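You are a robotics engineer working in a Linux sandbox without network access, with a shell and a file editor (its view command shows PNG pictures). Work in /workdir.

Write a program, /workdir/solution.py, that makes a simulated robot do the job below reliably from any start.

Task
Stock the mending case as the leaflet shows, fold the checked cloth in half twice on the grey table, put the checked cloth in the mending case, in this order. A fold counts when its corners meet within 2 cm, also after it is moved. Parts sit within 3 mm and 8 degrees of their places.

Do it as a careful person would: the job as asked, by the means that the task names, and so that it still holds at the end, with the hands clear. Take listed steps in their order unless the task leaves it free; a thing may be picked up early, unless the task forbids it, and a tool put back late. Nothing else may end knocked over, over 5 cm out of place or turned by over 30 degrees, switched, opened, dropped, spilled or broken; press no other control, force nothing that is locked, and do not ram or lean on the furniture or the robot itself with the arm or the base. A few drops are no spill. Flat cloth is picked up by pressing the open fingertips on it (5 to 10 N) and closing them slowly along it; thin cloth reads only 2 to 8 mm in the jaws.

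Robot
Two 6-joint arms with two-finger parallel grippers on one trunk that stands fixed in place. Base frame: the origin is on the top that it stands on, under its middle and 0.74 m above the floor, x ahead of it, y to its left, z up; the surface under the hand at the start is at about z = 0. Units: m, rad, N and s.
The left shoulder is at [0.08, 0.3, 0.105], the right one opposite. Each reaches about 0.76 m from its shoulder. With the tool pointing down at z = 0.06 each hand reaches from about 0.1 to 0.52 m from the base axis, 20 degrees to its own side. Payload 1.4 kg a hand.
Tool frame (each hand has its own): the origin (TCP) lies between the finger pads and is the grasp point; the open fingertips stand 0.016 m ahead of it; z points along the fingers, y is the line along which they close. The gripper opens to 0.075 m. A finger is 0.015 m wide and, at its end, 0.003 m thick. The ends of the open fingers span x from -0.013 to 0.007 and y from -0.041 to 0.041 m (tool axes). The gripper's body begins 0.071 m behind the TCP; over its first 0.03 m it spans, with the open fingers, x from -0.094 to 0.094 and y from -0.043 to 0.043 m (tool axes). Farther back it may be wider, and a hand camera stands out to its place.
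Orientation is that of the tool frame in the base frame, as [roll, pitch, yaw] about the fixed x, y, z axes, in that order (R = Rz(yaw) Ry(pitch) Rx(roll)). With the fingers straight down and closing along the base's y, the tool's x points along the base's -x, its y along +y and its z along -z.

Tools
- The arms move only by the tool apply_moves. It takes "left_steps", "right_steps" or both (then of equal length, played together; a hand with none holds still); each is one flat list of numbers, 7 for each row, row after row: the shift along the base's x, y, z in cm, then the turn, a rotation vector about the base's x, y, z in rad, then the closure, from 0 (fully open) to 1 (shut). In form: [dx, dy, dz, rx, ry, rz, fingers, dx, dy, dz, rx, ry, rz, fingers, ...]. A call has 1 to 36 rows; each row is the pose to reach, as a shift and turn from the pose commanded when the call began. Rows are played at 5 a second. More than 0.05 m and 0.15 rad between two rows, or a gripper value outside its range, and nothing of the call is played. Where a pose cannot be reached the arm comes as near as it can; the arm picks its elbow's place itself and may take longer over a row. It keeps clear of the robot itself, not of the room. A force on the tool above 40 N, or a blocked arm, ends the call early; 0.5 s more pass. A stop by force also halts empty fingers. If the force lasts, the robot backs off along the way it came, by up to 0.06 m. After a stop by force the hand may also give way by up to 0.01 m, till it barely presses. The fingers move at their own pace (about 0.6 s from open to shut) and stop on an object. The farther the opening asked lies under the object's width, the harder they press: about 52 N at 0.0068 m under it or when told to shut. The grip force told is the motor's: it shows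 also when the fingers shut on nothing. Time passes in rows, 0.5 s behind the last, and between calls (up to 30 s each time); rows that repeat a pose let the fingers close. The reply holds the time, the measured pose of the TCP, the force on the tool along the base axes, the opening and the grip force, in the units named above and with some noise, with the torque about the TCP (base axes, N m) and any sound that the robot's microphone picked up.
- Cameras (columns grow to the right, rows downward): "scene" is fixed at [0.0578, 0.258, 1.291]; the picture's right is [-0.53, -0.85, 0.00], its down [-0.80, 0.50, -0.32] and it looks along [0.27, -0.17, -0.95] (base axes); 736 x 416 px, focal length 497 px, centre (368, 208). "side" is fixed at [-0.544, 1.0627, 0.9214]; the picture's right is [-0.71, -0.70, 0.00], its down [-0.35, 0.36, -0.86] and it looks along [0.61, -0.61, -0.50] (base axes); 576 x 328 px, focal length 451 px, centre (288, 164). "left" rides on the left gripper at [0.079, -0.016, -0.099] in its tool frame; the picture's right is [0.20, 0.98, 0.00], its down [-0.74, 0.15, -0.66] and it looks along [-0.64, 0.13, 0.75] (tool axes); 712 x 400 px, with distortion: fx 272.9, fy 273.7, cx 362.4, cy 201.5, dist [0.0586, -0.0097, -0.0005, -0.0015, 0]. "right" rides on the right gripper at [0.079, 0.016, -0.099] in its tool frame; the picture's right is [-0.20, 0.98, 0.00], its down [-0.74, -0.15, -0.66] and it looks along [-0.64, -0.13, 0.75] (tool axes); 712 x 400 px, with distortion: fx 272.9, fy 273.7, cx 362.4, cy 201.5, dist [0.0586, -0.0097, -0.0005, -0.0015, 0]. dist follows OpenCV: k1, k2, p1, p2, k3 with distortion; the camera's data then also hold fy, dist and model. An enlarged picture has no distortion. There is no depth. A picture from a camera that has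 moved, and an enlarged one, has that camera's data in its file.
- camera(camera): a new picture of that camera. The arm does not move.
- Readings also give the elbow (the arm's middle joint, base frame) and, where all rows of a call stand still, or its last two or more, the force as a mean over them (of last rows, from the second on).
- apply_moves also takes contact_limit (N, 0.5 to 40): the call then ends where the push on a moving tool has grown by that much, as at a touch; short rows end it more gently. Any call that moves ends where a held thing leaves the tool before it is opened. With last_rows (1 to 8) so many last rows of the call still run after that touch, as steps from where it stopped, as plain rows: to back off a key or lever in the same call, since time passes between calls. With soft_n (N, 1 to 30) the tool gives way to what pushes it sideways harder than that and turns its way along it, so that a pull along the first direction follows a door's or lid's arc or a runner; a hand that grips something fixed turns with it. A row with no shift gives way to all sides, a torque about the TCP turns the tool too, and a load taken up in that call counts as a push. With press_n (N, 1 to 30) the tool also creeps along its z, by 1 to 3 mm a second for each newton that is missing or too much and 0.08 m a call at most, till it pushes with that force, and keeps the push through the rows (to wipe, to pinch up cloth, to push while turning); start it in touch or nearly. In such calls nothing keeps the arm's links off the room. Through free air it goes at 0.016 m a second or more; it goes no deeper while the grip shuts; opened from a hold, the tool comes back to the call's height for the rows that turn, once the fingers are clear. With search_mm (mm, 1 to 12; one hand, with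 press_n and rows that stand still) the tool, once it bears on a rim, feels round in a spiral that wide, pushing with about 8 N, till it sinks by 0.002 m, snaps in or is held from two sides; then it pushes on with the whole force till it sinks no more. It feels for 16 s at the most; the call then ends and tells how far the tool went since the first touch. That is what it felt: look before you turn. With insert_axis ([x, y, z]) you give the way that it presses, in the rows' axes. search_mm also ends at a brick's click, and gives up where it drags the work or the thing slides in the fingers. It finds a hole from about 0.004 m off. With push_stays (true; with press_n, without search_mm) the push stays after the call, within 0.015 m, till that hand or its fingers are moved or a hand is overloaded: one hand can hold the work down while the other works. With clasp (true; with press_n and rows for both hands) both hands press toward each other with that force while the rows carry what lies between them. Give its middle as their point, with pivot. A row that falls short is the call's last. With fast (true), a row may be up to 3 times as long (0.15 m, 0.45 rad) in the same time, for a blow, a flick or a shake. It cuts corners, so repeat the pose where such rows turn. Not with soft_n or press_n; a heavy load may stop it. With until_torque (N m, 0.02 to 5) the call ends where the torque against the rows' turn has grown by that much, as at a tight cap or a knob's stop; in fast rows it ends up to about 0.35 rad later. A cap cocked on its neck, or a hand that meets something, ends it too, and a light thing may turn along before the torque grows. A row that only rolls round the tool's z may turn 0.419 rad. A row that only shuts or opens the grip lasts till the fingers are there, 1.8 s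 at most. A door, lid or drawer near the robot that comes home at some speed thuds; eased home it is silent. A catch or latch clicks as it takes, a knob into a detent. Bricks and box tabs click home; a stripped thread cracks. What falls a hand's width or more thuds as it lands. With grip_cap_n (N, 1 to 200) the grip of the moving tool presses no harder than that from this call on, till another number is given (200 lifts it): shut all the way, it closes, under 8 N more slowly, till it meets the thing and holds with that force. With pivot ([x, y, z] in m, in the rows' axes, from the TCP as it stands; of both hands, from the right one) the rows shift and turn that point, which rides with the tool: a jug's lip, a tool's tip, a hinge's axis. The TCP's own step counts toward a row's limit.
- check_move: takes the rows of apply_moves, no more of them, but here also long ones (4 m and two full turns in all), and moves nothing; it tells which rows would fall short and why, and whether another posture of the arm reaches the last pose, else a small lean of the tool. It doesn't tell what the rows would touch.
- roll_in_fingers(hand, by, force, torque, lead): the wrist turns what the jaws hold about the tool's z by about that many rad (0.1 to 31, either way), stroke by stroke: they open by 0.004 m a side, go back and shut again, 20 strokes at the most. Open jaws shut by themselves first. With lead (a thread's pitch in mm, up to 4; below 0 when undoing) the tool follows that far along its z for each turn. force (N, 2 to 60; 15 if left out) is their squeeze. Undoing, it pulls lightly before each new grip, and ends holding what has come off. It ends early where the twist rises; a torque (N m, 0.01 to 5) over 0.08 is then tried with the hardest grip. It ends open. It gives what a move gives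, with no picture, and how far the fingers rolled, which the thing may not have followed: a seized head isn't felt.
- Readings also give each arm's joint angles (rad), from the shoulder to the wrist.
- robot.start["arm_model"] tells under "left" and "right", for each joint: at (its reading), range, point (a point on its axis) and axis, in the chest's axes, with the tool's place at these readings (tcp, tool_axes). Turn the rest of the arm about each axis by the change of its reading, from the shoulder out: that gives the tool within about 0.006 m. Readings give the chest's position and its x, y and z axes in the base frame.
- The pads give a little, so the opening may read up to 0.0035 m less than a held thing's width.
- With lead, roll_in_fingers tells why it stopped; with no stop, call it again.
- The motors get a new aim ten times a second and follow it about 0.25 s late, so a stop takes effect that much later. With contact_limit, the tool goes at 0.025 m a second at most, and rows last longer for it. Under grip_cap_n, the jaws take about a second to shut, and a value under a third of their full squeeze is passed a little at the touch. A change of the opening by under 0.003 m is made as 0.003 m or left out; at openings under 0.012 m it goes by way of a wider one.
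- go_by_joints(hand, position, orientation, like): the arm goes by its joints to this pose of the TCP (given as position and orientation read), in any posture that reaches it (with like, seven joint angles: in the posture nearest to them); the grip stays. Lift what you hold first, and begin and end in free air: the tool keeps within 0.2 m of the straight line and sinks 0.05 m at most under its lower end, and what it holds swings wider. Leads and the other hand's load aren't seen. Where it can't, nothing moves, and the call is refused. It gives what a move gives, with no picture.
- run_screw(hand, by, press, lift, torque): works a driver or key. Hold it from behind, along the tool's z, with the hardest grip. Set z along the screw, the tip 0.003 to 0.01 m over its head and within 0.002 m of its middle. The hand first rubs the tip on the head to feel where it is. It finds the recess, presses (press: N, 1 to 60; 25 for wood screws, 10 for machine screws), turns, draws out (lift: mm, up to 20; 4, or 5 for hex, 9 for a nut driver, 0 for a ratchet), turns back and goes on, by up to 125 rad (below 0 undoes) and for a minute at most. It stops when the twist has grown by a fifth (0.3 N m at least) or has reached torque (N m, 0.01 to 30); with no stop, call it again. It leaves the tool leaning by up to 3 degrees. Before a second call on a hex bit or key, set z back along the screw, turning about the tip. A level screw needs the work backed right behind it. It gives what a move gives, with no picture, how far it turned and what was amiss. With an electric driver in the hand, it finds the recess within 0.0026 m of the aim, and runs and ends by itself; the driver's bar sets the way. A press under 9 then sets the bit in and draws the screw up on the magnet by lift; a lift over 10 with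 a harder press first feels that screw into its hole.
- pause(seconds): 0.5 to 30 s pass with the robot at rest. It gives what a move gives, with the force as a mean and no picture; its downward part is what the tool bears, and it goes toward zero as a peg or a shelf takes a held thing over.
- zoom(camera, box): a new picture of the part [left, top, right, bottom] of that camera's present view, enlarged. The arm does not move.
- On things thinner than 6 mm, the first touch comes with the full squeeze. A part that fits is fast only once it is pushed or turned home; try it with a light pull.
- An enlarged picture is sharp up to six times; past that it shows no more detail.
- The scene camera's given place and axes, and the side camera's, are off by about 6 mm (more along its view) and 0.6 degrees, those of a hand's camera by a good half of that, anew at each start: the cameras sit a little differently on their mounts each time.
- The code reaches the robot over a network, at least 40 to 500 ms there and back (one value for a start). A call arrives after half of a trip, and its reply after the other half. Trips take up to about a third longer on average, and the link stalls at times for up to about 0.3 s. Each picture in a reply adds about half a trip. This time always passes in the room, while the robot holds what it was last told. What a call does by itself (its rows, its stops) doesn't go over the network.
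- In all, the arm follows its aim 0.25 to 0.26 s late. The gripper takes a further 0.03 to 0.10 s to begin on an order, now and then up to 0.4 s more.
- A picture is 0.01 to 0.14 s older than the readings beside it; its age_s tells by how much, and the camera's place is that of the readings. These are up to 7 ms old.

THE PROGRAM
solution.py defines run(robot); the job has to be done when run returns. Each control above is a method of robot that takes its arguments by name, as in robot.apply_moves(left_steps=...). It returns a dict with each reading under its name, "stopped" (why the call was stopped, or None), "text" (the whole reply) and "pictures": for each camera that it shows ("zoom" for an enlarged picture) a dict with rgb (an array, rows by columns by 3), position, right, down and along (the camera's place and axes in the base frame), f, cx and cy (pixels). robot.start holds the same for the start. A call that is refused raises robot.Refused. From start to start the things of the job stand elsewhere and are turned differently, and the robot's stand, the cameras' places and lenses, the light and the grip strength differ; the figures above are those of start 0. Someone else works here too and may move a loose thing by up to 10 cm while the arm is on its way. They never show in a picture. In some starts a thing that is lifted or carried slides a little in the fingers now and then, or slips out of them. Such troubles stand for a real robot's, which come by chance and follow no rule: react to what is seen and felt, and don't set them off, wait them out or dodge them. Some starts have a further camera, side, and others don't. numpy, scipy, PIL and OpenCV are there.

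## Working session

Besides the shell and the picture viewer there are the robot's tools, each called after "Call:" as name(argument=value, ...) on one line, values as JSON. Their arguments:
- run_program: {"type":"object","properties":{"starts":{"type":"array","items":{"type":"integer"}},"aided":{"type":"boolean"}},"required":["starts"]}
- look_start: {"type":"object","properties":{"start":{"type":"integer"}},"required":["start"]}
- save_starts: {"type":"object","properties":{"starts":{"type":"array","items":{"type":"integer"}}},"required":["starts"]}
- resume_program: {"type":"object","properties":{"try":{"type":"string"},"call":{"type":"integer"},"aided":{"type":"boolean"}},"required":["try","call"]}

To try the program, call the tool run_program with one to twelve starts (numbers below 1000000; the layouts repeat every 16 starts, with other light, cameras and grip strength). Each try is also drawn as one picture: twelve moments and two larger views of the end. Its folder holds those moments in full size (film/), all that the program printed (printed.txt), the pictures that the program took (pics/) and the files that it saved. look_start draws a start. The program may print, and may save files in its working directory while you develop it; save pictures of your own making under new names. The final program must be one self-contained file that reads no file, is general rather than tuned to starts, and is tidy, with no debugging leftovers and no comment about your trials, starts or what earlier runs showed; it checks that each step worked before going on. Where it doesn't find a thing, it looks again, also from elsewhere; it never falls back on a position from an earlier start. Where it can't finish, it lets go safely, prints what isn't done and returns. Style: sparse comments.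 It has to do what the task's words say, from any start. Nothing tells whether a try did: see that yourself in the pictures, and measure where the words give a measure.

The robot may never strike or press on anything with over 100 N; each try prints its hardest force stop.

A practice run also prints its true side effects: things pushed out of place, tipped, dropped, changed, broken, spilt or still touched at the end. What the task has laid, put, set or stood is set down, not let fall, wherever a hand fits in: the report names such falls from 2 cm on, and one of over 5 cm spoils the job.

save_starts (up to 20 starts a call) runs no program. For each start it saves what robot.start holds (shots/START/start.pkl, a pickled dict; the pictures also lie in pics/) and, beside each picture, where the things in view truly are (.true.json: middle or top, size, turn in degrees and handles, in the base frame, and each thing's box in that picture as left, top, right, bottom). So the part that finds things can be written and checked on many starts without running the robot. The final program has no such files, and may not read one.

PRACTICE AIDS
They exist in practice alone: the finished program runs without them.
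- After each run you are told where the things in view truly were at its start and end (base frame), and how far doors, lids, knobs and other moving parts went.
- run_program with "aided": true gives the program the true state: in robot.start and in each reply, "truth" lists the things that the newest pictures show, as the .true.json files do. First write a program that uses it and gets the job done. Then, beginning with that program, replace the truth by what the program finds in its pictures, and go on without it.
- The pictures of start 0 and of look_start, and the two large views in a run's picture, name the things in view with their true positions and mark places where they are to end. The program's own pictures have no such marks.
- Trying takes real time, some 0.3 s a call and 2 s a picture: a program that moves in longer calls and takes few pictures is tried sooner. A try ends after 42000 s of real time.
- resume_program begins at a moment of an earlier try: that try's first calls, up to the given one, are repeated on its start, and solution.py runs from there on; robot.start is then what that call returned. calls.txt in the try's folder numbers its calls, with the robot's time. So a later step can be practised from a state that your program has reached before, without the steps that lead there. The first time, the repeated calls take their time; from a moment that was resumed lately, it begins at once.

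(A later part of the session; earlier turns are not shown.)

Call:
run_program(starts=[406,410,45,415,0,403,414,13,404,109,405,401], aided=true)

```text
start 406: the program crashed; ended at 1 s after 1 calls; force stops 0; side effects: none; picture: runs/182_start406/film.png
truly, at the start (base frame, m): cotton spool middle [0.381, -0.362, 0.017], turned -148.0 degrees; cotton spool middle [0.199, -0.219, 0.017], turned 176.0 degrees; cotton spool middle [0.358, -0.48, 0.017], turned -150.0 degrees; cotton spool middle [0.137, -0.377, 0.017], turned 28.0 degrees; cotton spool middle [0.444, -0.449, 0.017], turned 179.0 degrees; pin pot middle [0.237, -0.303, 0.013], turned 19.0 degrees; thimble middle [0.129, -0.243, 0.011], turned -41.0 degrees; needle tube middle [0.496, -0.3, 0.031], turned -67.0 degrees; tape measure middle [0.555, -0.318, 0.008], turned -37.0 degrees; checked cloth middle [0.4, 0.235, 0.001], its own corners [[0.222, 0.401, 0.002], [0.237, 0.067, 0.001], [0.569, 0.076, 0.001], [0.554, 0.409, 0.001]], 100% lying open; grey table top [0.348, 0.08, 0.0], turned -90.0 degrees; mending case top [0.441, -0.142, 0.005], turned -90.0 degrees; mending case middle [0.398, -0.142, 0.017], turned -90.0 degrees; mending kit leaflet middle [0.666, 0.253, 0.143], turned -89.0 degrees
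truly, at the end (base frame, m): cotton spool middle [0.381, -0.362, 0.017], turned -148.0 degrees; cotton spool middle [0.199, -0.219, 0.017], turned 176.0 degrees; cotton spool middle [0.358, -0.48, 0.017], turned -150.0 degrees; cotton spool middle [0.137, -0.377, 0.017], turned 28.0 degrees; cotton spool middle [0.444, -0.449, 0.017], turned 179.0 degrees; pin pot middle [0.237, -0.303, 0.013], turned 19.0 degrees; thimble middle [0.129, -0.243, 0.011], turned -41.0 degrees; needle tube middle [0.496, -0.3, 0.031], turned -67.0 degrees; tape measure middle [0.555, -0.318, 0.008], turned -37.0 degrees; checked cloth middle [0.4, 0.235, 0.001], its own corners [[0.222, 0.401, 0.002], [0.237, 0.067, 0.001], [0.569, 0.076, 0.001], [0.554, 0.409, 0.001]], 100% lying open; grey table top [0.348, 0.08, 0.0], turned -90.0 degrees; mending case top [0.441, -0.142, 0.005], turned -90.0 degrees; mending case middle [0.398, -0.142, 0.017], turned -90.0 degrees; mending kit leaflet middle [0.666, 0.253, 0.143], turned -89.0 degrees
Traceback (most recent call last):
  File "solution.py", line 2690, in run
    n,rig=ready(robot); T.update(VAR.get(n,{})); dev('VAR',VAR.get(n))
          ~~~~~^^^^^^^
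  File "solution.py", line 2678, in ready
    for a in rig.arms: a.take_reading(); a.aim=a.read_pose; a.opening=OPEN; a.retake_aim()
                                                                            ~~~~~~~~~~~~^^
  File "solution.py", line 1198, in retake_aim
    self.rig.call('go_by_joints', hand=self.side, position=self.read('position').tolist(),
    ~~~~~~~~~~~~~^^^^^^^^^^^^^^^^^^^^^^^^^^^^^^^^^^^^^^^^^^^^^^^^^^^^^^^^^^^^^^^^^^^^^^^^^
  File "solution.py", line 1300, in call
    note_call(self, control, arguments, reply)  #D
    ~~~~~~~~~^^^^^^^^^^^^^^^^^^^^^^^^^^^^^^^^^
  File "solution.py", line 2581, in note_call
    D['n'] += 1; D['clock'] = reply.get('clock', D['clock'])
    ~^^^^^
KeyError: 'n'

During handling of the above exception, another exception occurred:

Traceback (most recent call last):
  File "solution.py", line 2704, in run
    except Exception as e: dev('CRASH',repr(e),[(x.name,x.lineno) for x in traceback.extract_tb(e.__traceback__)])
                           ~~~^^^^^^^^^^^^^^^^^^^^^^^^^^^^^^^^^^^^^^^^^^^^^^^^^^^^^^^^^^^^^^^^^^^^^^^^^^^^^^^^^^^^
  File "solution.py", line 2566, in dev
    if D['log'] is None: D['log'] = open('log.txt', 'w')
       ~^^^^^^^
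KeyError: 'log'

start 410: the program crashed; ended at 1 s after 1 calls; force stops 0; side effects: none; picture: runs/182_start410/film.png
truly, at the start (base frame, m): cotton spool middle [0.123, -0.439, 0.017], turned -124.0 degrees; cotton spool middle [0.41, -0.429, 0.017], turned -116.0 degrees; cotton spool middle [0.235, -0.405, 0.017], turned 1.0 degrees; cotton spool middle [0.623, -0.323, 0.017], turned -165.0 degrees; cotton spool middle [0.309, -0.442, 0.017], turned -82.0 degrees; pin pot middle [0.337, -0.519, 0.013], turned -90.0 degrees; thimble middle [0.503, -0.441, 0.011], turned 87.0 degrees; needle tube middle [0.338, -0.589, 0.031], turned 54.0 degrees; tape measure middle [0.554, -0.508, 0.008], turned -115.0 degrees; checked cloth middle [0.332, 0.099, 0.001], its own corners [[0.164, 0.275, 0.002], [0.159, -0.059, 0.001], [0.492, -0.07, 0.001], [0.496, 0.264, 0.001]], 100% lying open; grey table top [0.348, -0.02, 0.0], turned -90.0 degrees; mending case top [0.441, -0.242, 0.005], turned -90.0 degrees; mending kit leaflet middle [0.666, 0.09, 0.143], turned -88.0 degrees; mending case middle [0.398, -0.242, 0.017], turned -90.0 degrees
truly, at the end (base frame, m): cotton spool middle [0.123, -0.439, 0.017], turned -124.0 degrees; cotton spool middle [0.41, -0.429, 0.017], turned -116.0 degrees; cotton spool middle [0.235, -0.405, 0.017], turned 1.0 degrees; cotton spool middle [0.623, -0.323, 0.017], turned -165.0 degrees; cotton spool middle [0.309, -0.442, 0.017], turned -82.0 degrees; pin pot middle [0.337, -0.519, 0.013], turned -90.0 degrees; thimble middle [0.503, -0.441, 0.011], turned 87.0 degrees; needle tube middle [0.338, -0.589, 0.031], turned 54.0 degrees; tape measure middle [0.554, -0.508, 0.008], turned -115.0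 degrees; checked cloth middle [0.332, 0.099, 0.001], its own corners [[0.164, 0.275, 0.002], [0.159, -0.059, 0.001], [0.492, -0.07, 0.001], [0.496, 0.264, 0.001]], 100% lying open; grey table top [0.348, -0.02, 0.0], turned -90.0 degrees; mending case top [0.441, -0.242, 0.005], turned -90.0 degrees; mending kit leaflet middle [0.666, 0.09, 0.143], turned -88.0 degrees; mending case middle [0.398, -0.242, 0.017], turned -90.0 degrees
Traceback (most recent call last):
  File "solution.py", line 2690, in run
    n,rig=ready(robot); T.update(VAR.get(n,{})); dev('VAR',VAR.get(n))
          ~~~~~^^^^^^^
  File "solution.py", line 2678, in ready
    for a in rig.arms: a.take_reading(); a.aim=a.read_pose; a.opening=OPEN; a.retake_aim()
                                                                            ~~~~~~~~~~~~^^
  File "solution.py", line 1198, in retake_aim
    self.rig.call('go_by_joints', hand=self.side, position=self.read('position').tolist(),
    ~~~~~~~~~~~~~^^^^^^^^^^^^^^^^^^^^^^^^^^^^^^^^^^^^^^^^^^^^^^^^^^^^^^^^^^^^^^^^^^^^^^^^^
  File "solution.py", line 1300, in call
    note_call(self, control, arguments, reply)  #D
    ~~~~~~~~~^^^^^^^^^^^^^^^^^^^^^^^^^^^^^^^^^
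  File "solution.py", line 2581, in note_call
    D['n'] += 1; D['clock'] = reply.get('clock', D['clock'])
    ~^^^^^
KeyError: 'n'

During handling of the above exception, another exception occurred:

Traceback (most recent call last):
  File "solution.py", line 2704, in run
    except Exception as e: dev('CRASH',repr(e),[(x.name,x.lineno) for x in traceback.extract_tb(e.__traceback__)])
                           ~~~^^^^^^^^^^^^^^^^^^^^^^^^^^^^^^^^^^^^^^^^^^^^^^^^^^^^^^^^^^^^^^^^^^^^^^^^^^^^^^^^^^^^
  File "solution.py", line 2566, in dev
    if D['log'] is None: D['log'] = open('log.txt', 'w')
       ~^^^^^^^
KeyError: 'log'

start 45: the program crashed; ended at 1 s after 1 calls; force stops 0; side effects: none; picture: runs/182_start45/film.png
truly, at the start (base frame, m): cotton spool middle [0.056, -0.473, 0.017], turned -27.0 degrees; cotton spool middle [0.288, -0.62, 0.017], turned 107.0 degrees; cotton spool middle [0.468, -0.498, 0.017], turned 150.0 degrees; cotton spool middle [0.14, -0.47, 0.017], turned 128.0 degrees; cotton spool middle [0.198, -0.545, 0.017], turned -156.0 degrees; pin pot middle [0.396, -0.567, 0.013], turned 113.0 degrees; thimble middle [0.585, -0.343, 0.011], turned 150.0 degrees; needle tube middle [0.487, -0.581, 0.031], turned -117.0 degrees; tape measure middle [0.256, -0.475, 0.008], turned 70.0 degrees; checked cloth middle [0.334, 0.066, 0.001], its own corners [[0.168, 0.244, 0.002], [0.159, -0.089, 0.001], [0.491, -0.105, 0.001], [0.5, 0.229, 0.001]], 100% lying open; grey table top [0.298, -0.07, 0.0], turned -90.0 degrees; mending case top [0.391, -0.292, 0.005], turned -90.0 degrees; mending kit leaflet middle [0.613, 0.055, 0.143], turned -87.0 degrees
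truly, at the end (base frame, m): cotton spool middle [0.056, -0.473, 0.017], turned -27.0 degrees; cotton spool middle [0.288, -0.62, 0.017], turned 107.0 degrees; cotton spool middle [0.468, -0.498, 0.017], turned 150.0 degrees; cotton spool middle [0.14, -0.47, 0.017], turned 128.0 degrees; cotton spool middle [0.198, -0.545, 0.017], turned -156.0 degrees; pin pot middle [0.396, -0.567, 0.013], turned 113.0 degrees; thimble middle [0.585, -0.343, 0.011], turned 150.0 degrees; needle tube middle [0.487, -0.581, 0.031], turned -117.0 degrees; tape measure middle [0.256, -0.475, 0.008], turned 70.0 degrees; checked cloth middle [0.334, 0.066, 0.001], its own corners [[0.168, 0.244, 0.002], [0.159, -0.089, 0.001], [0.491, -0.105, 0.001], [0.5, 0.229, 0.001]], 100% lying open; grey table top [0.298, -0.07, 0.0], turned -90.0 degrees; mending case top [0.391, -0.292, 0.005], turned -90.0 degrees; mending kit leaflet middle [0.613, 0.055, 0.143], turned -87.0 degrees
Traceback (most recent call last):
  File "solution.py", line 2690, in run
    n,rig=ready(robot); T.update(VAR.get(n,{})); dev('VAR',VAR.get(n))
          ~~~~~^^^^^^^
  File "solution.py", line 2678, in ready
    for a in rig.arms: a.take_reading(); a.aim=a.read_pose; a.opening=OPEN; a.retake_aim()
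                                                                            ~~~~~~~~~~~~^^
  File "solution.py", line 1198, in retake_aim
    self.rig.call('go_by_joints', hand=self.side, position=self.read('position').tolist(),
    ~~~~~~~~~~~~~^^^^^^^^^^^^^^^^^^^^^^^^^^^^^^^^^^^^^^^^^^^^^^^^^^^^^^^^^^^^^^^^^^^^^^^^^
  File "solution.py", line 1300, in call
    note_call(self, control, arguments, reply)  #D
    ~~~~~~~~~^^^^^^^^^^^^^^^^^^^^^^^^^^^^^^^^^
  File "solution.py", line 2581, in note_call
    D['n'] += 1; D['clock'] = reply.get('clock', D['clock'])
    ~^^^^^
KeyError: 'n'

During handling of the above exception, another exception occurred:

Traceback (most recent call last):
  File "solution.py", line 2704, in run
    except Exception as e: dev('CRASH',repr(e),[(x.name,x.lineno) for x in traceback.extract_tb(e.__traceback__)])
                           ~~~^^^^^^^^^^^^^^^^^^^^^^^^^^^^^^^^^^^^^^^^^^^^^^^^^^^^^^^^^^^^^^^^^^^^^^^^^^^^^^^^^^^^
  File "solution.py", line 2566, in dev
    if D['log'] is None: D['log'] = open('log.txt', 'w')
       ~^^^^^^^
KeyError: 'log'

start 415: the program crashed; ended at 1 s after 1 calls; force stops 0; side effects: none; picture: runs/182_start415/film.png
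truly, at the start (base frame, m): cotton spool middle [0.34, -0.462, 0.017], turned 42.0 degrees; cotton spool middle [0.438, -0.356, 0.017], turned 110.0 degrees; cotton spool middle [0.577, -0.315, 0.017], turned -36.0 degrees; cotton spool middle [0.215, -0.371, 0.017], turned 172.0 degrees; cotton spool middle [0.581, -0.475, 0.017], turned 101.0 degrees; pin pot middle [0.191, -0.281, 0.013], turned -2.0 degrees; thimble middle [0.186, -0.18, 0.011], turned -105.0 degrees; tape measure middle [0.149, -0.461, 0.008], turned -81.0 degrees; checked cloth middle [0.335, 0.195, 0.001], its own corners [[0.136, 0.335, 0.002], [0.197, 0.007, 0.001], [0.525, 0.061, 0.001], [0.464, 0.389, 0.001]], 100% lying open; grey table top [0.348, 0.08, 0.0], turned -90.0 degrees; mending case top [0.441, -0.142, 0.005], turned -90.0 degrees; mending case middle [0.398, -0.142, 0.017], turned -90.0 degrees; mending kit leaflet middle [0.659, 0.2, 0.143], turned -88.0 degrees
truly, at the end (base frame, m): cotton spool middle [0.34, -0.462, 0.017], turned 42.0 degrees; cotton spool middle [0.438, -0.356, 0.017], turned 110.0 degrees; cotton spool middle [0.577, -0.315, 0.017], turned -36.0 degrees; cotton spool middle [0.215, -0.371, 0.017], turned 172.0 degrees; cotton spool middle [0.581, -0.475, 0.017], turned 101.0 degrees; pin pot middle [0.191, -0.281, 0.013], turned -2.0 degrees; thimble middle [0.186, -0.18, 0.011], turned -105.0 degrees; tape measure middle [0.149, -0.461, 0.008], turned -81.0 degrees; checked cloth middle [0.335, 0.195, 0.001], its own corners [[0.136, 0.335, 0.002], [0.197, 0.007, 0.001], [0.525, 0.061, 0.001], [0.464, 0.389, 0.001]], 100% lying open; grey table top [0.348, 0.08, 0.0], turned -90.0 degrees; mending case top [0.441, -0.142, 0.005], turned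 -90.0 degrees; mending case middle [0.398, -0.142, 0.017], turned -90.0 degrees; mending kit leaflet middle [0.659, 0.2, 0.143], turned -88.0 degrees
Traceback (most recent call last):
  File "solution.py", line 2690, in run
    n,rig=ready(robot); T.update(VAR.get(n,{})); dev('VAR',VAR.get(n))
          ~~~~~^^^^^^^
  File "solution.py", line 2678, in ready
    for a in rig.arms: a.take_reading(); a.aim=a.read_pose; a.opening=OPEN; a.retake_aim()
                                                                            ~~~~~~~~~~~~^^
  File "solution.py", line 1198, in retake_aim
    self.rig.call('go_by_joints', hand=self.side, position=self.read('position').tolist(),
    ~~~~~~~~~~~~~^^^^^^^^^^^^^^^^^^^^^^^^^^^^^^^^^^^^^^^^^^^^^^^^^^^^^^^^^^^^^^^^^^^^^^^^^
  File "solution.py", line 1300, in call
    note_call(self, control, arguments, reply)  #D
    ~~~~~~~~~^^^^^^^^^^^^^^^^^^^^^^^^^^^^^^^^^
  File "solution.py", line 2581, in note_call
    D['n'] += 1; D['clock'] = reply.get('clock', D['clock'])
    ~^^^^^
KeyError: 'n'

During handling of the above exception, another exception occurred:

Traceback (most recent call last):
  File "solution.py", line 2704, in run
    except Exception as e: dev('CRASH',repr(e),[(x.name,x.lineno) for x in traceback.extract_tb(e.__traceback__)])
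                           ~~~^^^^^^^^^^^^^^^^^^^^^^^^^^^^^^^^^^^^^^^^^^^^^^^^^^^^^^^^^^^^^^^^^^^^^^^^^^^^^^^^^^^^
  File "solution.py", line 2566, in dev
    if D['log'] is None: D['log'] = open('log.txt', 'w')
       ~^^^^^^^
KeyError: 'log'

start 0: the program crashed; ended at 1 s after 1 calls; force stops 0; side effects: none; picture: runs/182_start0/film.png
truly, at the start (base frame, m): cotton spool middle [0.608, -0.289, 0.017], turned -85.0 degrees; cotton spool middle [0.57, -0.341, 0.017], turned -99.0 degrees; cotton spool middle [0.171, -0.197, 0.017], turned 55.0 degrees; cotton spool middle [0.337, -0.315, 0.017], turned 88.0 degrees; cotton spool middle [0.617, -0.213, 0.017], turned -111.0 degrees; pin pot middle [0.293, -0.381, 0.013], turned 149.0 degrees; thimble middle [0.333, -0.47, 0.011], turned -112.0 degrees; needle tube middle [0.398, -0.299, 0.031], turned 33.0 degrees; tape measure middle [0.475, -0.467, 0.008], turned -158.0 degrees; checked cloth middle [0.386, 0.232, 0.001], its own corners [[0.227, 0.417, 0.002], [0.205, 0.084, 0.001], [0.536, 0.055, 0.001], [0.559, 0.388, 0.001]], 100% lying open; grey table top [0.348, 0.08, 0.0], turned -90.0 degrees; mending case top [0.441, -0.142, 0.005], turned -90.0 degrees; mending case middle [0.398, -0.142, 0.017], turned -90.0 degrees; mending kit leaflet middle [0.647, 0.203, 0.143], turned -90.0 degrees
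truly, at the end (base frame, m): cotton spool middle [0.608, -0.289, 0.017], turned -85.0 degrees; cotton spool middle [0.57, -0.341, 0.017], turned -99.0 degrees; cotton spool middle [0.171, -0.197, 0.017], turned 55.0 degrees; cotton spool middle [0.337, -0.315, 0.017], turned 88.0 degrees; cotton spool middle [0.617, -0.213, 0.017], turned -111.0 degrees; pin pot middle [0.293, -0.381, 0.013], turned 149.0 degrees; thimble middle [0.333, -0.47, 0.011], turned -112.0 degrees; needle tube middle [0.398, -0.299, 0.031], turned 33.0 degrees; tape measure middle [0.475, -0.467, 0.008], turned -158.0 degrees; checked cloth middle [0.386, 0.232, 0.001], its own corners [[0.227, 0.417, 0.002], [0.205, 0.084, 0.001], [0.536, 0.055, 0.001], [0.559, 0.388, 0.001]], 100% lying open; grey table top [0.348, 0.08, 0.0], turned -90.0 degrees; mending case top [0.441, -0.142, 0.005], turned -90.0 degrees; mending case middle [0.398, -0.142, 0.017], turned -90.0 degrees; mending kit leaflet middle [0.647, 0.203, 0.143], turned -90.0 degrees
Traceback (most recent call last):
  File "solution.py", line 2690, in run
    n,rig=ready(robot); T.update(VAR.get(n,{})); dev('VAR',VAR.get(n))
          ~~~~~^^^^^^^
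  File "solution.py", line 2678, in ready
    for a in rig.arms: a.take_reading(); a.aim=a.read_pose; a.opening=OPEN; a.retake_aim()
                                                                            ~~~~~~~~~~~~^^
  File "solution.py", line 1198, in retake_aim
    self.rig.call('go_by_joints', hand=self.side, position=self.read('position').tolist(),
    ~~~~~~~~~~~~~^^^^^^^^^^^^^^^^^^^^^^^^^^^^^^^^^^^^^^^^^^^^^^^^^^^^^^^^^^^^^^^^^^^^^^^^^
  File "solution.py", line 1300, in call
    note_call(self, control, arguments, reply)  #D
    ~~~~~~~~~^^^^^^^^^^^^^^^^^^^^^^^^^^^^^^^^^
  File "solution.py", line 2581, in note_call
    D['n'] += 1; D['clock'] = reply.get('clock', D['clock'])
    ~^^^^^
KeyError: 'n'

During handling of the above exception, another exception occurred:

Traceback (most recent call last):
  File "solution.py", line 2704, in run
    except Exception as e: dev('CRASH',repr(e),[(x.name,x.lineno) for x in traceback.extract_tb(e.__traceback__)])
                           ~~~^^^^^^^^^^^^^^^^^^^^^^^^^^^^^^^^^^^^^^^^^^^^^^^^^^^^^^^^^^^^^^^^^^^^^^^^^^^^^^^^^^^^
  File "solution.py", line 2566, in dev
    if D['log'] is None: D['log'] = open('log.txt', 'w')
       ~^^^^^^^
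KeyError: 'log'

start 403: the program crashed; ended at 1 s after 1 calls; force stops 0; side effects: none; picture: runs/182_start403/film.png
truly, at the start (base frame, m): cotton spool middle [0.429, -0.584, 0.017], turned 102.0 degrees; cotton spool middle [0.557, -0.492, 0.017], turned -61.0 degrees; cotton spool middle [0.473, -0.566, 0.017], turned -85.0 degrees; cotton spool middle [-0.007, -0.446, 0.017], turned 120.0 degrees; cotton spool middle [0.31, -0.71, 0.017], turned 102.0 degrees; pin pot middle [0.603, -0.441, 0.013], turned -161.0 degrees; thimble middle [0.214, -0.69, 0.011], turned 23.0 degrees; needle tube middle [0.584, -0.56, 0.031], turned -131.0 degrees; tape measure middle [0.243, -0.606, 0.008], turned 13.0 degrees; checked cloth middle [0.323, -0.017, 0.001], its own corners [[0.105, 0.092, 0.002], [0.213, -0.224, 0.001], [0.529, -0.122, 0.001], [0.421, 0.194, 0.001]], 100% lying open; grey table top [0.298, -0.17, 0.0], turned -90.0 degrees; mending case top [0.391, -0.392, 0.005], turned -90.0 degrees; mending kit leaflet middle [0.614, 0.011, 0.143], turned -91.0 degrees; mending case middle [0.348, -0.392, 0.017], turned -90.0 degrees
truly, at the end (base frame, m): cotton spool middle [0.429, -0.584, 0.017], turned 102.0 degrees; cotton spool middle [0.557, -0.492, 0.017], turned -61.0 degrees; cotton spool middle [0.473, -0.566, 0.017], turned -85.0 degrees; cotton spool middle [-0.007, -0.446, 0.017], turned 120.0 degrees; cotton spool middle [0.31, -0.71, 0.017], turned 102.0 degrees; pin pot middle [0.603, -0.441, 0.013], turned -161.0 degrees; thimble middle [0.214, -0.69, 0.011], turned 23.0 degrees; needle tube middle [0.584, -0.56, 0.031], turned -131.0 degrees; tape measure middle [0.243, -0.606, 0.008], turned 13.0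 degrees; checked cloth middle [0.323, -0.017, 0.001], its own corners [[0.105, 0.092, 0.002], [0.213, -0.224, 0.001], [0.529, -0.122, 0.001], [0.421, 0.194, 0.001]], 100% lying open; grey table top [0.298, -0.17, 0.0], turned -90.0 degrees; mending case top [0.391, -0.392, 0.005], turned -90.0 degrees; mending kit leaflet middle [0.614, 0.011, 0.143], turned -91.0 degrees; mending case middle [0.348, -0.392, 0.017], turned -90.0 degrees
Traceback (most recent call last):
  File "solution.py", line 2690, in run
    n,rig=ready(robot); T.update(VAR.get(n,{})); dev('VAR',VAR.get(n))
          ~~~~~^^^^^^^
  File "solution.py", line 2678, in ready
    for a in rig.arms: a.take_reading(); a.aim=a.read_pose; a.opening=OPEN; a.retake_aim()
                                                                            ~~~~~~~~~~~~^^
  File "solution.py", line 1198, in retake_aim
    self.rig.call('go_by_joints', hand=self.side, position=self.read('position').tolist(),
    ~~~~~~~~~~~~~^^^^^^^^^^^^^^^^^^^^^^^^^^^^^^^^^^^^^^^^^^^^^^^^^^^^^^^^^^^^^^^^^^^^^^^^^
  File "solution.py", line 1300, in call
    note_call(self, control, arguments, reply)  #D
    ~~~~~~~~~^^^^^^^^^^^^^^^^^^^^^^^^^^^^^^^^^
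  File "solution.py", line 2581, in note_call
    D['n'] += 1; D['clock'] = reply.get('clock', D['clock'])
    ~^^^^^
KeyError: 'n'

During handling of the above exception, another exception occurred:

Traceback (most recent call last):
  File "solution.py", line 2704, in run
    except Exception as e: dev('CRASH',repr(e),[(x.name,x.lineno) for x in traceback.extract_tb(e.__traceback__)])
                           ~~~^^^^^^^^^^^^^^^^^^^^^^^^^^^^^^^^^^^^^^^^^^^^^^^^^^^^^^^^^^^^^^^^^^^^^^^^^^^^^^^^^^^^
  File "solution.py", line 2566, in dev
    if D['log'] is None: D['log'] = open('log.txt', 'w')
       ~^^^^^^^
KeyError: 'log'

start 414: the program crashed; ended at 1 s after 1 calls; force stops 0; side effects: none; picture: runs/182_start414/film.png
truly, at the start (base frame, m): cotton spool middle [0.465, -0.314, 0.017], turned 29.0 degrees; cotton spool middle [0.592, -0.308, 0.017], turned -33.0 degrees; cotton spool middle [0.27, -0.454, 0.017], turned 60.0 degrees; cotton spool middle [0.146, -0.342, 0.017], turned 137.0 degrees; cotton spool middle [0.273, -0.372, 0.017], turned 65.0 degrees; pin pot middle [0.342, -0.43, 0.013], turned 57.0 degrees; thimble middle [0.162, -0.124, 0.011], turned 9.0 degrees; needle tube middle [0.473, -0.396, 0.031], turned -18.0 degrees; tape measure middle [0.331, -0.327, 0.008], turned -177.0 degrees; checked cloth middle [0.369, 0.211, 0.001], its own corners [[0.194, 0.38, 0.002], [0.203, 0.046, 0.001], [0.536, 0.049, 0.001], [0.526, 0.383, 0.001]], 100% lying open; grey table top [0.348, 0.08, 0.0], turned -90.0 degrees; mending case top [0.441, -0.142, 0.005], turned -90.0 degrees; mending case middle [0.398, -0.142, 0.017], turned -90.0 degrees; mending kit leaflet middle [0.674, 0.284, 0.143], turned -91.0 degrees
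truly, at the end (base frame, m): cotton spool middle [0.465, -0.314, 0.017], turned 29.0 degrees; cotton spool middle [0.592, -0.308, 0.017], turned -33.0 degrees; cotton spool middle [0.27, -0.454, 0.017], turned 60.0 degrees; cotton spool middle [0.146, -0.342, 0.017], turned 137.0 degrees; cotton spool middle [0.273, -0.372, 0.017], turned 65.0 degrees; pin pot middle [0.342, -0.43, 0.013], turned 57.0 degrees; thimble middle [0.162, -0.124, 0.011], turned 9.0 degrees; needle tube middle [0.473, -0.396, 0.031], turned -18.0 degrees; tape measure middle [0.331, -0.327, 0.008], turned -177.0 degrees; checked cloth middle [0.369, 0.211, 0.001], its own corners [[0.194, 0.38, 0.002], [0.203, 0.046, 0.001], [0.536, 0.049, 0.001], [0.526, 0.383, 0.001]], 100% lying open; grey table top [0.348, 0.08, 0.0], turned -90.0 degrees; mending case top [0.441, -0.142, 0.005], turned -90.0 degrees; mending case middle [0.398, -0.142, 0.017], turned -90.0 degrees; mending kit leaflet middle [0.674, 0.284, 0.143], turned -91.0 degrees
Traceback (most recent call last):
  File "solution.py", line 2690, in run
    n,rig=ready(robot); T.update(VAR.get(n,{})); dev('VAR',VAR.get(n))
          ~~~~~^^^^^^^
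  File "solution.py", line 2678, in ready
    for a in rig.arms: a.take_reading(); a.aim=a.read_pose; a.opening=OPEN; a.retake_aim()
                                                                            ~~~~~~~~~~~~^^
  File "solution.py", line 1198, in retake_aim
    self.rig.call('go_by_joints', hand=self.side, position=self.read('position').tolist(),
    ~~~~~~~~~~~~~^^^^^^^^^^^^^^^^^^^^^^^^^^^^^^^^^^^^^^^^^^^^^^^^^^^^^^^^^^^^^^^^^^^^^^^^^
  File "solution.py", line 1300, in call
    note_call(self, control, arguments, reply)  #D
    ~~~~~~~~~^^^^^^^^^^^^^^^^^^^^^^^^^^^^^^^^^
  File "solution.py", line 2581, in note_call
    D['n'] += 1; D['clock'] = reply.get('clock', D['clock'])
    ~^^^^^
KeyError: 'n'

During handling of the above exception, another exception occurred:

Traceback (most recent call last):
  File "solution.py", line 2704, in run
    except Exception as e: dev('CRASH',repr(e),[(x.name,x.lineno) for x in traceback.extract_tb(e.__traceback__)])
                           ~~~^^^^^^^^^^^^^^^^^^^^^^^^^^^^^^^^^^^^^^^^^^^^^^^^^^^^^^^^^^^^^^^^^^^^^^^^^^^^^^^^^^^^
  File "solution.py", line 2566, in dev
    if D['log'] is None: D['log'] = open('log.txt', 'w')
       ~^^^^^^^
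KeyError: 'log'

start 13: the program crashed; ended at 1 s after 1 calls; force stops 0; side effects: none; picture: runs/182_start13/film.png
truly, at the start (base frame, m): cotton spool middle [0.056, -0.473, 0.017], turned -27.0 degrees; cotton spool middle [0.288, -0.62, 0.017], turned 107.0 degrees; cotton spool middle [0.468, -0.498, 0.017], turned 150.0 degrees; cotton spool middle [0.14, -0.47, 0.017], turned 128.0 degrees; cotton spool middle [0.198, -0.545, 0.017], turned -156.0 degrees; pin pot middle [0.396, -0.567, 0.013], turned 113.0 degrees; thimble middle [0.585, -0.343, 0.011], turned 150.0 degrees; needle tube middle [0.487, -0.581, 0.031], turned -117.0 degrees; tape measure middle [0.256, -0.475, 0.008], turned 70.0 degrees; checked cloth middle [0.334, 0.066, 0.001], its own corners [[0.168, 0.244, 0.002], [0.159, -0.089, 0.001], [0.491, -0.105, 0.001], [0.5, 0.229, 0.001]], 100% lying open; grey table top [0.298, -0.07, 0.0], turned -90.0 degrees; mending case top [0.391, -0.292, 0.005], turned -90.0 degrees; mending kit leaflet middle [0.613, 0.055, 0.143], turned -87.0 degrees
truly, at the end (base frame, m): cotton spool middle [0.056, -0.473, 0.017], turned -27.0 degrees; cotton spool middle [0.288, -0.62, 0.017], turned 107.0 degrees; cotton spool middle [0.468, -0.498, 0.017], turned 150.0 degrees; cotton spool middle [0.14, -0.47, 0.017], turned 128.0 degrees; cotton spool middle [0.198, -0.545, 0.017], turned -156.0 degrees; pin pot middle [0.396, -0.567, 0.013], turned 113.0 degrees; thimble middle [0.585, -0.343, 0.011], turned 150.0 degrees; needle tube middle [0.487, -0.581, 0.031], turned -117.0 degrees; tape measure middle [0.256, -0.475, 0.008], turned 70.0 degrees; checked cloth middle [0.334, 0.066, 0.001], its own corners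 [[0.168, 0.244, 0.002], [0.159, -0.089, 0.001], [0.491, -0.105, 0.001], [0.5, 0.229, 0.001]], 100% lying open; grey table top [0.298, -0.07, 0.0], turned -90.0 degrees; mending case top [0.391, -0.292, 0.005], turned -90.0 degrees; mending kit leaflet middle [0.613, 0.055, 0.143], turned -87.0 degrees
Traceback (most recent call last):
  File "solution.py", line 2690, in run
    n,rig=ready(robot); T.update(VAR.get(n,{})); dev('VAR',VAR.get(n))
          ~~~~~^^^^^^^
  File "solution.py", line 2678, in ready
    for a in rig.arms: a.take_reading(); a.aim=a.read_pose; a.opening=OPEN; a.retake_aim()
                                                                            ~~~~~~~~~~~~^^
  File "solution.py", line 1198, in retake_aim
    self.rig.call('go_by_joints', hand=self.side, position=self.read('position').tolist(),
    ~~~~~~~~~~~~~^^^^^^^^^^^^^^^^^^^^^^^^^^^^^^^^^^^^^^^^^^^^^^^^^^^^^^^^^^^^^^^^^^^^^^^^^
  File "solution.py", line 1300, in call
    note_call(self, control, arguments, reply)  #D
    ~~~~~~~~~^^^^^^^^^^^^^^^^^^^^^^^^^^^^^^^^^
  File "solution.py", line 2581, in note_call
    D['n'] += 1; D['clock'] = reply.get('clock', D['clock'])
    ~^^^^^
KeyError: 'n'

During handling of the above exception, another exception occurred:

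Traceback (most recent call last):
  File "solution.py", line 2704, in run
    except Exception as e: dev('CRASH',repr(e),[(x.name,x.lineno) for x in traceback.extract_tb(e.__traceback__)])
                           ~~~^^^^^^^^^^^^^^^^^^^^^^^^^^^^^^^^^^^^^^^^^^^^^^^^^^^^^^^^^^^^^^^^^^^^^^^^^^^^^^^^^^^^
  File "solution.py", line 2566, in dev
    if D['log'] is None: D['log'] = open('log.txt', 'w')
       ~^^^^^^^
KeyError: 'log'

start 404: the program crashed; ended at 1 s after 1 calls; force stops 0; side effects: none; picture: runs/182_start404/film.png
truly, at the start (base frame, m): cotton spool middle [0.238, -0.55, 0.017], turned -22.0 degrees; cotton spool middle [0.297, -0.564, 0.017], turned -26.0 degrees; cotton spool middle [0.179, -0.671, 0.017], turned -90.0 degrees; cotton spool middle [0.074, -0.525, 0.017], turned -172.0 degrees; cotton spool middle [0.421, -0.557, 0.017], turned 168.0 degrees; pin pot middle [0.36, -0.617, 0.013], turned -133.0 degrees; thimble middle [0.366, -0.712, 0.011], turned -142.0 degrees; needle tube middle [0.007, -0.447, 0.031], turned -57.0 degrees; tape measure middle [0.113, -0.59, 0.008], turned 7.0 degrees; checked cloth middle [0.284, -0.082, 0.001], its own corners [[0.092, 0.068, 0.002], [0.136, -0.263, 0.001], [0.466, -0.226, 0.001], [0.423, 0.105, 0.001]], 100% lying open; grey table top [0.298, -0.17, 0.0], turned -90.0 degrees; mending case top [0.391, -0.392, 0.005], turned -90.0 degrees; mending case middle [0.348, -0.392, 0.017], turned -90.0 degrees; mending kit leaflet middle [0.611, -0.083, 0.143], turned -89.0 degrees
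truly, at the end (base frame, m): cotton spool middle [0.238, -0.55, 0.017], turned -22.0 degrees; cotton spool middle [0.297, -0.564, 0.017], turned -26.0 degrees; cotton spool middle [0.179, -0.671, 0.017], turned -90.0 degrees; cotton spool middle [0.074, -0.525, 0.017], turned -172.0 degrees; cotton spool middle [0.421, -0.557, 0.017], turned 168.0 degrees; pin pot middle [0.36, -0.617, 0.013], turned -133.0 degrees; thimble middle [0.366, -0.712, 0.011], turned -142.0 degrees; needle tube middle [0.007, -0.447, 0.031], turned -57.0 degrees; tape measure middle [0.113, -0.59, 0.008], turned 7.0 degrees; checked cloth middle [0.284, -0.082, 0.001], its own corners [[0.092, 0.068, 0.002], [0.136, -0.263, 0.001], [0.466, -0.226, 0.001], [0.423, 0.105, 0.001]], 100% lying open; grey table top [0.298, -0.17, 0.0], turned -90.0 degrees; mending case top [0.391, -0.392, 0.005], turned -90.0 degrees; mending case middle [0.348, -0.392, 0.017], turned -90.0 degrees; mending kit leaflet middle [0.611, -0.083, 0.143], turned -89.0 degrees
Traceback (most recent call last):
  File "solution.py", line 2690, in run
    n,rig=ready(robot); T.update(VAR.get(n,{})); dev('VAR',VAR.get(n))
          ~~~~~^^^^^^^
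  File "solution.py", line 2678, in ready
    for a in rig.arms: a.take_reading(); a.aim=a.read_pose; a.opening=OPEN; a.retake_aim()
                                                                            ~~~~~~~~~~~~^^
  File "solution.py", line 1198, in retake_aim
    self.rig.call('go_by_joints', hand=self.side, position=self.read('position').tolist(),
    ~~~~~~~~~~~~~^^^^^^^^^^^^^^^^^^^^^^^^^^^^^^^^^^^^^^^^^^^^^^^^^^^^^^^^^^^^^^^^^^^^^^^^^
  File "solution.py", line 1300, in call
    note_call(self, control, arguments, reply)  #D
    ~~~~~~~~~^^^^^^^^^^^^^^^^^^^^^^^^^^^^^^^^^
  File "solution.py", line 2581, in note_call
    D['n'] += 1; D['clock'] = reply.get('clock', D['clock'])
    ~^^^^^
KeyError: 'n'

During handling of the above exception, another exception occurred:

Traceback (most recent call last):
  File "solution.py", line 2704, in run
    except Exception as e: dev('CRASH',repr(e),[(x.name,x.lineno) for x in traceback.extract_tb(e.__traceback__)])
                           ~~~^^^^^^^^^^^^^^^^^^^^^^^^^^^^^^^^^^^^^^^^^^^^^^^^^^^^^^^^^^^^^^^^^^^^^^^^^^^^^^^^^^^^
  File "solution.py", line 2566, in dev
    if D['log'] is None: D['log'] = open('log.txt', 'w')
       ~^^^^^^^
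KeyError: 'log'

start 109: the program crashed; ended at 1 s after 1 calls; force stops 0; side effects: none; picture: runs/182_start109/film.png
truly, at the start (base frame, m): cotton spool middle [0.056, -0.473, 0.017], turned -27.0 degrees; cotton spool middle [0.288, -0.62, 0.017], turned 107.0 degrees; cotton spool middle [0.468, -0.498, 0.017], turned 150.0 degrees; cotton spool middle [0.14, -0.47, 0.017], turned 128.0 degrees; cotton spool middle [0.198, -0.545, 0.017], turned -156.0 degrees; pin pot middle [0.396, -0.567, 0.013], turned 113.0 degrees; thimble middle [0.585, -0.343, 0.011], turned 150.0 degrees; needle tube middle [0.487, -0.581, 0.031], turned -117.0 degrees; tape measure middle [0.256, -0.475, 0.008], turned 70.0 degrees; checked cloth middle [0.334, 0.066, 0.001], its own corners [[0.168, 0.244, 0.002], [0.159, -0.089, 0.001], [0.491, -0.105, 0.001], [0.5, 0.229, 0.001]], 100% lying open; grey table top [0.298, -0.07, 0.0], turned -90.0 degrees; mending case top [0.391, -0.292, 0.005], turned -90.0 degrees; mending kit leaflet middle [0.613, 0.055, 0.143], turned -87.0 degrees
truly, at the end (base frame, m): cotton spool middle [0.056, -0.473, 0.017], turned -27.0 degrees; cotton spool middle [0.288, -0.62, 0.017], turned 107.0 degrees; cotton spool middle [0.468, -0.498, 0.017], turned 150.0 degrees; cotton spool middle [0.14, -0.47, 0.017], turned 128.0 degrees; cotton spool middle [0.198, -0.545, 0.017], turned -156.0 degrees; pin pot middle [0.396, -0.567, 0.013], turned 113.0 degrees; thimble middle [0.585, -0.343, 0.011], turned 150.0 degrees; needle tube middle [0.487, -0.581, 0.031], turned -117.0 degrees; tape measure middle [0.256, -0.475, 0.008], turned 70.0 degrees; checked cloth middle [0.334, 0.066, 0.001], its own corners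 [[0.168, 0.244, 0.002], [0.159, -0.089, 0.001], [0.491, -0.105, 0.001], [0.5, 0.229, 0.001]], 100% lying open; grey table top [0.298, -0.07, 0.0], turned -90.0 degrees; mending case top [0.391, -0.292, 0.005], turned -90.0 degrees; mending kit leaflet middle [0.613, 0.055, 0.143], turned -87.0 degrees
Traceback (most recent call last):
  File "solution.py", line 2690, in run
    n,rig=ready(robot); T.update(VAR.get(n,{})); dev('VAR',VAR.get(n))
          ~~~~~^^^^^^^
  File "solution.py", line 2678, in ready
    for a in rig.arms: a.take_reading(); a.aim=a.read_pose; a.opening=OPEN; a.retake_aim()
                                                                            ~~~~~~~~~~~~^^
  File "solution.py", line 1198, in retake_aim
    self.rig.call('go_by_joints', hand=self.side, position=self.read('position').tolist(),
    ~~~~~~~~~~~~~^^^^^^^^^^^^^^^^^^^^^^^^^^^^^^^^^^^^^^^^^^^^^^^^^^^^^^^^^^^^^^^^^^^^^^^^^
  File "solution.py", line 1300, in call
    note_call(self, control, arguments, reply)  #D
    ~~~~~~~~~^^^^^^^^^^^^^^^^^^^^^^^^^^^^^^^^^
  File "solution.py", line 2581, in note_call
    D['n'] += 1; D['clock'] = reply.get('clock', D['clock'])
    ~^^^^^
KeyError: 'n'

During handling of the above exception, another exception occurred:

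Traceback (most recent call last):
  File "solution.py", line 2704, in run
    except Exception as e: dev('CRASH',repr(e),[(x.name,x.lineno) for x in traceback.extract_tb(e.__traceback__)])
                           ~~~^^^^^^^^^^^^^^^^^^^^^^^^^^^^^^^^^^^^^^^^^^^^^^^^^^^^^^^^^^^^^^^^^^^^^^^^^^^^^^^^^^^^
  File "solution.py", line 2566, in dev
    if D['log'] is None: D['log'] = open('log.txt', 'w')
       ~^^^^^^^
KeyError: 'log'

start 405: the program crashed; ended at 1 s after 1 calls; force stops 0; side effects: none; picture: runs/182_start405/film.png
truly, at the start (base frame, m): cotton spool middle [0.391, -0.34, 0.017], turned 119.0 degrees; cotton spool middle [0.42, -0.41, 0.017], turned 96.0 degrees; cotton spool middle [0.271, -0.38, 0.017], turned 52.0 degrees; cotton spool middle [0.318, -0.478, 0.017], turned -21.0 degrees; cotton spool middle [0.153, -0.262, 0.017], turned 86.0 degrees; pin pot middle [0.335, -0.321, 0.013], turned 126.0 degrees; thimble middle [0.583, -0.333, 0.011], turned 71.0 degrees; needle tube middle [0.445, -0.316, 0.031], turned 153.0 degrees; tape measure middle [0.223, -0.44, 0.008], turned 131.0 degrees; checked cloth middle [0.365, 0.21, 0.001], its own corners [[0.146, 0.317, 0.002], [0.257, 0.003, 0.001], [0.572, 0.107, 0.001], [0.461, 0.422, 0.001]], 100% lying open; mending case top [0.441, -0.142, 0.005], turned -90.0 degrees; mending case middle [0.398, -0.142, 0.017], turned -90.0 degrees; mending kit leaflet middle [0.662, 0.301, 0.143], turned -94.0 degrees
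truly, at the end (base frame, m): cotton spool middle [0.391, -0.34, 0.017], turned 119.0 degrees; cotton spool middle [0.42, -0.41, 0.017], turned 96.0 degrees; cotton spool middle [0.271, -0.38, 0.017], turned 52.0 degrees; cotton spool middle [0.318, -0.478, 0.017], turned -21.0 degrees; cotton spool middle [0.153, -0.262, 0.017], turned 86.0 degrees; pin pot middle [0.335, -0.321, 0.013], turned 126.0 degrees; thimble middle [0.583, -0.333, 0.011], turned 71.0 degrees; needle tube middle [0.445, -0.316, 0.031], turned 153.0 degrees; tape measure middle [0.223, -0.44, 0.008], turned 131.0 degrees; checked cloth middle [0.365, 0.21, 0.001], its own corners [[0.146, 0.317, 0.002], [0.257, 0.003, 0.001], [0.572, 0.107, 0.001], [0.461, 0.422, 0.001]], 100% lying open; mending case top [0.441, -0.142, 0.005], turned -90.0 degrees; mending case middle [0.398, -0.142, 0.017], turned -90.0 degrees; mending kit leaflet middle [0.662, 0.301, 0.143], turned -94.0 degrees
Traceback (most recent call last):
  File "solution.py", line 2690, in run
    n,rig=ready(robot); T.update(VAR.get(n,{})); dev('VAR',VAR.get(n))
          ~~~~~^^^^^^^
  File "solution.py", line 2678, in ready
    for a in rig.arms: a.take_reading(); a.aim=a.read_pose; a.opening=OPEN; a.retake_aim()
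                                                                            ~~~~~~~~~~~~^^
  File "solution.py", line 1198, in retake_aim
    self.rig.call('go_by_joints', hand=self.side, position=self.read('position').tolist(),
    ~~~~~~~~~~~~~^^^^^^^^^^^^^^^^^^^^^^^^^^^^^^^^^^^^^^^^^^^^^^^^^^^^^^^^^^^^^^^^^^^^^^^^^
  File "solution.py", line 1300, in call
    note_call(self, control, arguments, reply)  #D
    ~~~~~~~~~^^^^^^^^^^^^^^^^^^^^^^^^^^^^^^^^^
  File "solution.py", line 2581, in note_call
    D['n'] += 1; D['clock'] = reply.get('clock', D['clock'])
    ~^^^^^
KeyError: 'n'

During handling of the above exception, another exception occurred:

Traceback (most recent call last):
  File "solution.py", line 2704, in run
    except Exception as e: dev('CRASH',repr(e),[(x.name,x.lineno) for x in traceback.extract_tb(e.__traceback__)])
                           ~~~^^^^^^^^^^^^^^^^^^^^^^^^^^^^^^^^^^^^^^^^^^^^^^^^^^^^^^^^^^^^^^^^^^^^^^^^^^^^^^^^^^^^
  File "solution.py", line 2566, in dev
    if D['log'] is None: D['log'] = open('log.txt', 'w')
       ~^^^^^^^
KeyError: 'log'

start 401: the program crashed; ended at 1 s after 1 calls; force stops 0; side effects: none; picture: runs/182_start401/film.png
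truly, at the start (base frame, m): cotton spool middle [0.13, -0.549, 0.017], turned 121.0 degrees; cotton spool middle [0.202, -0.575, 0.017], turned -163.0 degrees; cotton spool middle [0.37, -0.457, 0.017], turned -91.0 degrees; cotton spool middle [0.022, -0.419, 0.017], turned 75.0 degrees; cotton spool middle [0.473, -0.537, 0.017], turned 107.0 degrees; pin pot middle [0.28, -0.479, 0.013], turned 41.0 degrees; thimble middle [0.557, -0.437, 0.011], turned 62.0 degrees; needle tube middle [0.431, -0.588, 0.031], turned 64.0 degrees; tape measure middle [0.617, -0.387, 0.008], turned 70.0 degrees; checked cloth middle [0.334, 0.078, 0.001], its own corners [[0.124, 0.201, 0.002], [0.21, -0.121, 0.001], [0.533, -0.041, 0.001], [0.446, 0.281, 0.001]], 100% lying open; grey table top [0.298, -0.07, 0.0], turned -90.0 degrees; mending case top [0.391, -0.292, 0.005], turned -90.0 degrees; mending case middle [0.348, -0.292, 0.017], turned -90.0 degrees; mending kit leaflet middle [0.614, 0.014, 0.143], turned -91.0 degrees
truly, at the end (base frame, m): cotton spool middle [0.13, -0.549, 0.017], turned 121.0 degrees; cotton spool middle [0.202, -0.575, 0.017], turned -163.0 degrees; cotton spool middle [0.37, -0.457, 0.017], turned -91.0 degrees; cotton spool middle [0.022, -0.419, 0.017], turned 75.0 degrees; cotton spool middle [0.473, -0.537, 0.017], turned 107.0 degrees; pin pot middle [0.28, -0.479, 0.013], turned 41.0 degrees; thimble middle [0.557, -0.437, 0.011], turned 62.0 degrees; needle tube middle [0.431, -0.588, 0.031], turned 64.0 degrees; tape measure middle [0.617, -0.387, 0.008], turned 70.0 degrees; checked cloth middle [0.334, 0.078, 0.001], its own corners [[0.124, 0.201, 0.002], [0.21, -0.121, 0.001], [0.533, -0.041, 0.001], [0.446, 0.281, 0.001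]], 100% lying open; grey table top [0.298, -0.07, 0.0], turned -90.0 degrees; mending case top [0.391, -0.292, 0.005], turned -90.0 degrees; mending case middle [0.348, -0.292, 0.017], turned -90.0 degrees; mending kit leaflet middle [0.614, 0.014, 0.143], turned -91.0 degrees
Traceback (most recent call last):
  File "solution.py", line 2690, in run
    n,rig=ready(robot); T.update(VAR.get(n,{})); dev('VAR',VAR.get(n))
          ~~~~~^^^^^^^
  File "solution.py", line 2678, in ready
    for a in rig.arms: a.take_reading(); a.aim=a.read_pose; a.opening=OPEN; a.retake_aim()
                                                                            ~~~~~~~~~~~~^^
  File "solution.py", line 1198, in retake_aim
    self.rig.call('go_by_joints', hand=self.side, position=self.read('position').tolist(),
    ~~~~~~~~~~~~~^^^^^^^^^^^^^^^^^^^^^^^^^^^^^^^^^^^^^^^^^^^^^^^^^^^^^^^^^^^^^^^^^^^^^^^^^
  File "solution.py", line 1300, in call
    note_call(self, control, arguments, reply)  #D
    ~~~~~~~~~^^^^^^^^^^^^^^^^^^^^^^^^^^^^^^^^^
  File "solution.py", line 2581, in note_call
    D['n'] += 1; D['clock'] = reply.get('clock', D['clock'])
    ~^^^^^
KeyError: 'n'

During handling of the above exception, another exception occurred:

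Traceback (most recent call last):
  File "solution.py", line 2704, in run
    except Exception as e: dev('CRASH',repr(e),[(x.name,x.lineno) for x in traceback.extract_tb(e.__traceback__)])
                           ~~~^^^^^^^^^^^^^^^^^^^^^^^^^^^^^^^^^^^^^^^^^^^^^^^^^^^^^^^^^^^^^^^^^^^^^^^^^^^^^^^^^^^^
  File "solution.py", line 2566, in dev
    if D['log'] is None: D['log'] = open('log.txt', 'w')
       ~^^^^^^^
KeyError: 'log'
```

```bash
cd /workdir; python3 f18.py 182; python3 t116.py 182; python3 vw.py "dev_look:l:4:.25,0,.75 dev_look:l:5:.25,0,.75 dev_look:l:7:.25,0,.75 dev_look:r:7:0,0,.75 dev_step:r:0:0,0,.75 dev_step:l:0:.25,0,.75" 182/{406,410,45,415,0,403,414,13,404,109,405,401}
```

```text
Traceback (most recent call last):
  File "/workdir/vw.py", line 6, in <module>
    name=run.replace('/','_start'); V=runviews(name); log=open(f'runs/{name}/log.txt').read()
                                      ~~~~~~~~^^^^^^
  File "/workdir/devlib.py", line 41, in runviews
    with open(d+'/views.pkl','rb') as f:
         ~~~~^^^^^^^^^^^^^^^^^^^^^
FileNotFoundError: [Errno 2] No such file or directory: '/workdir/runs/182_start406/views.pkl'
```

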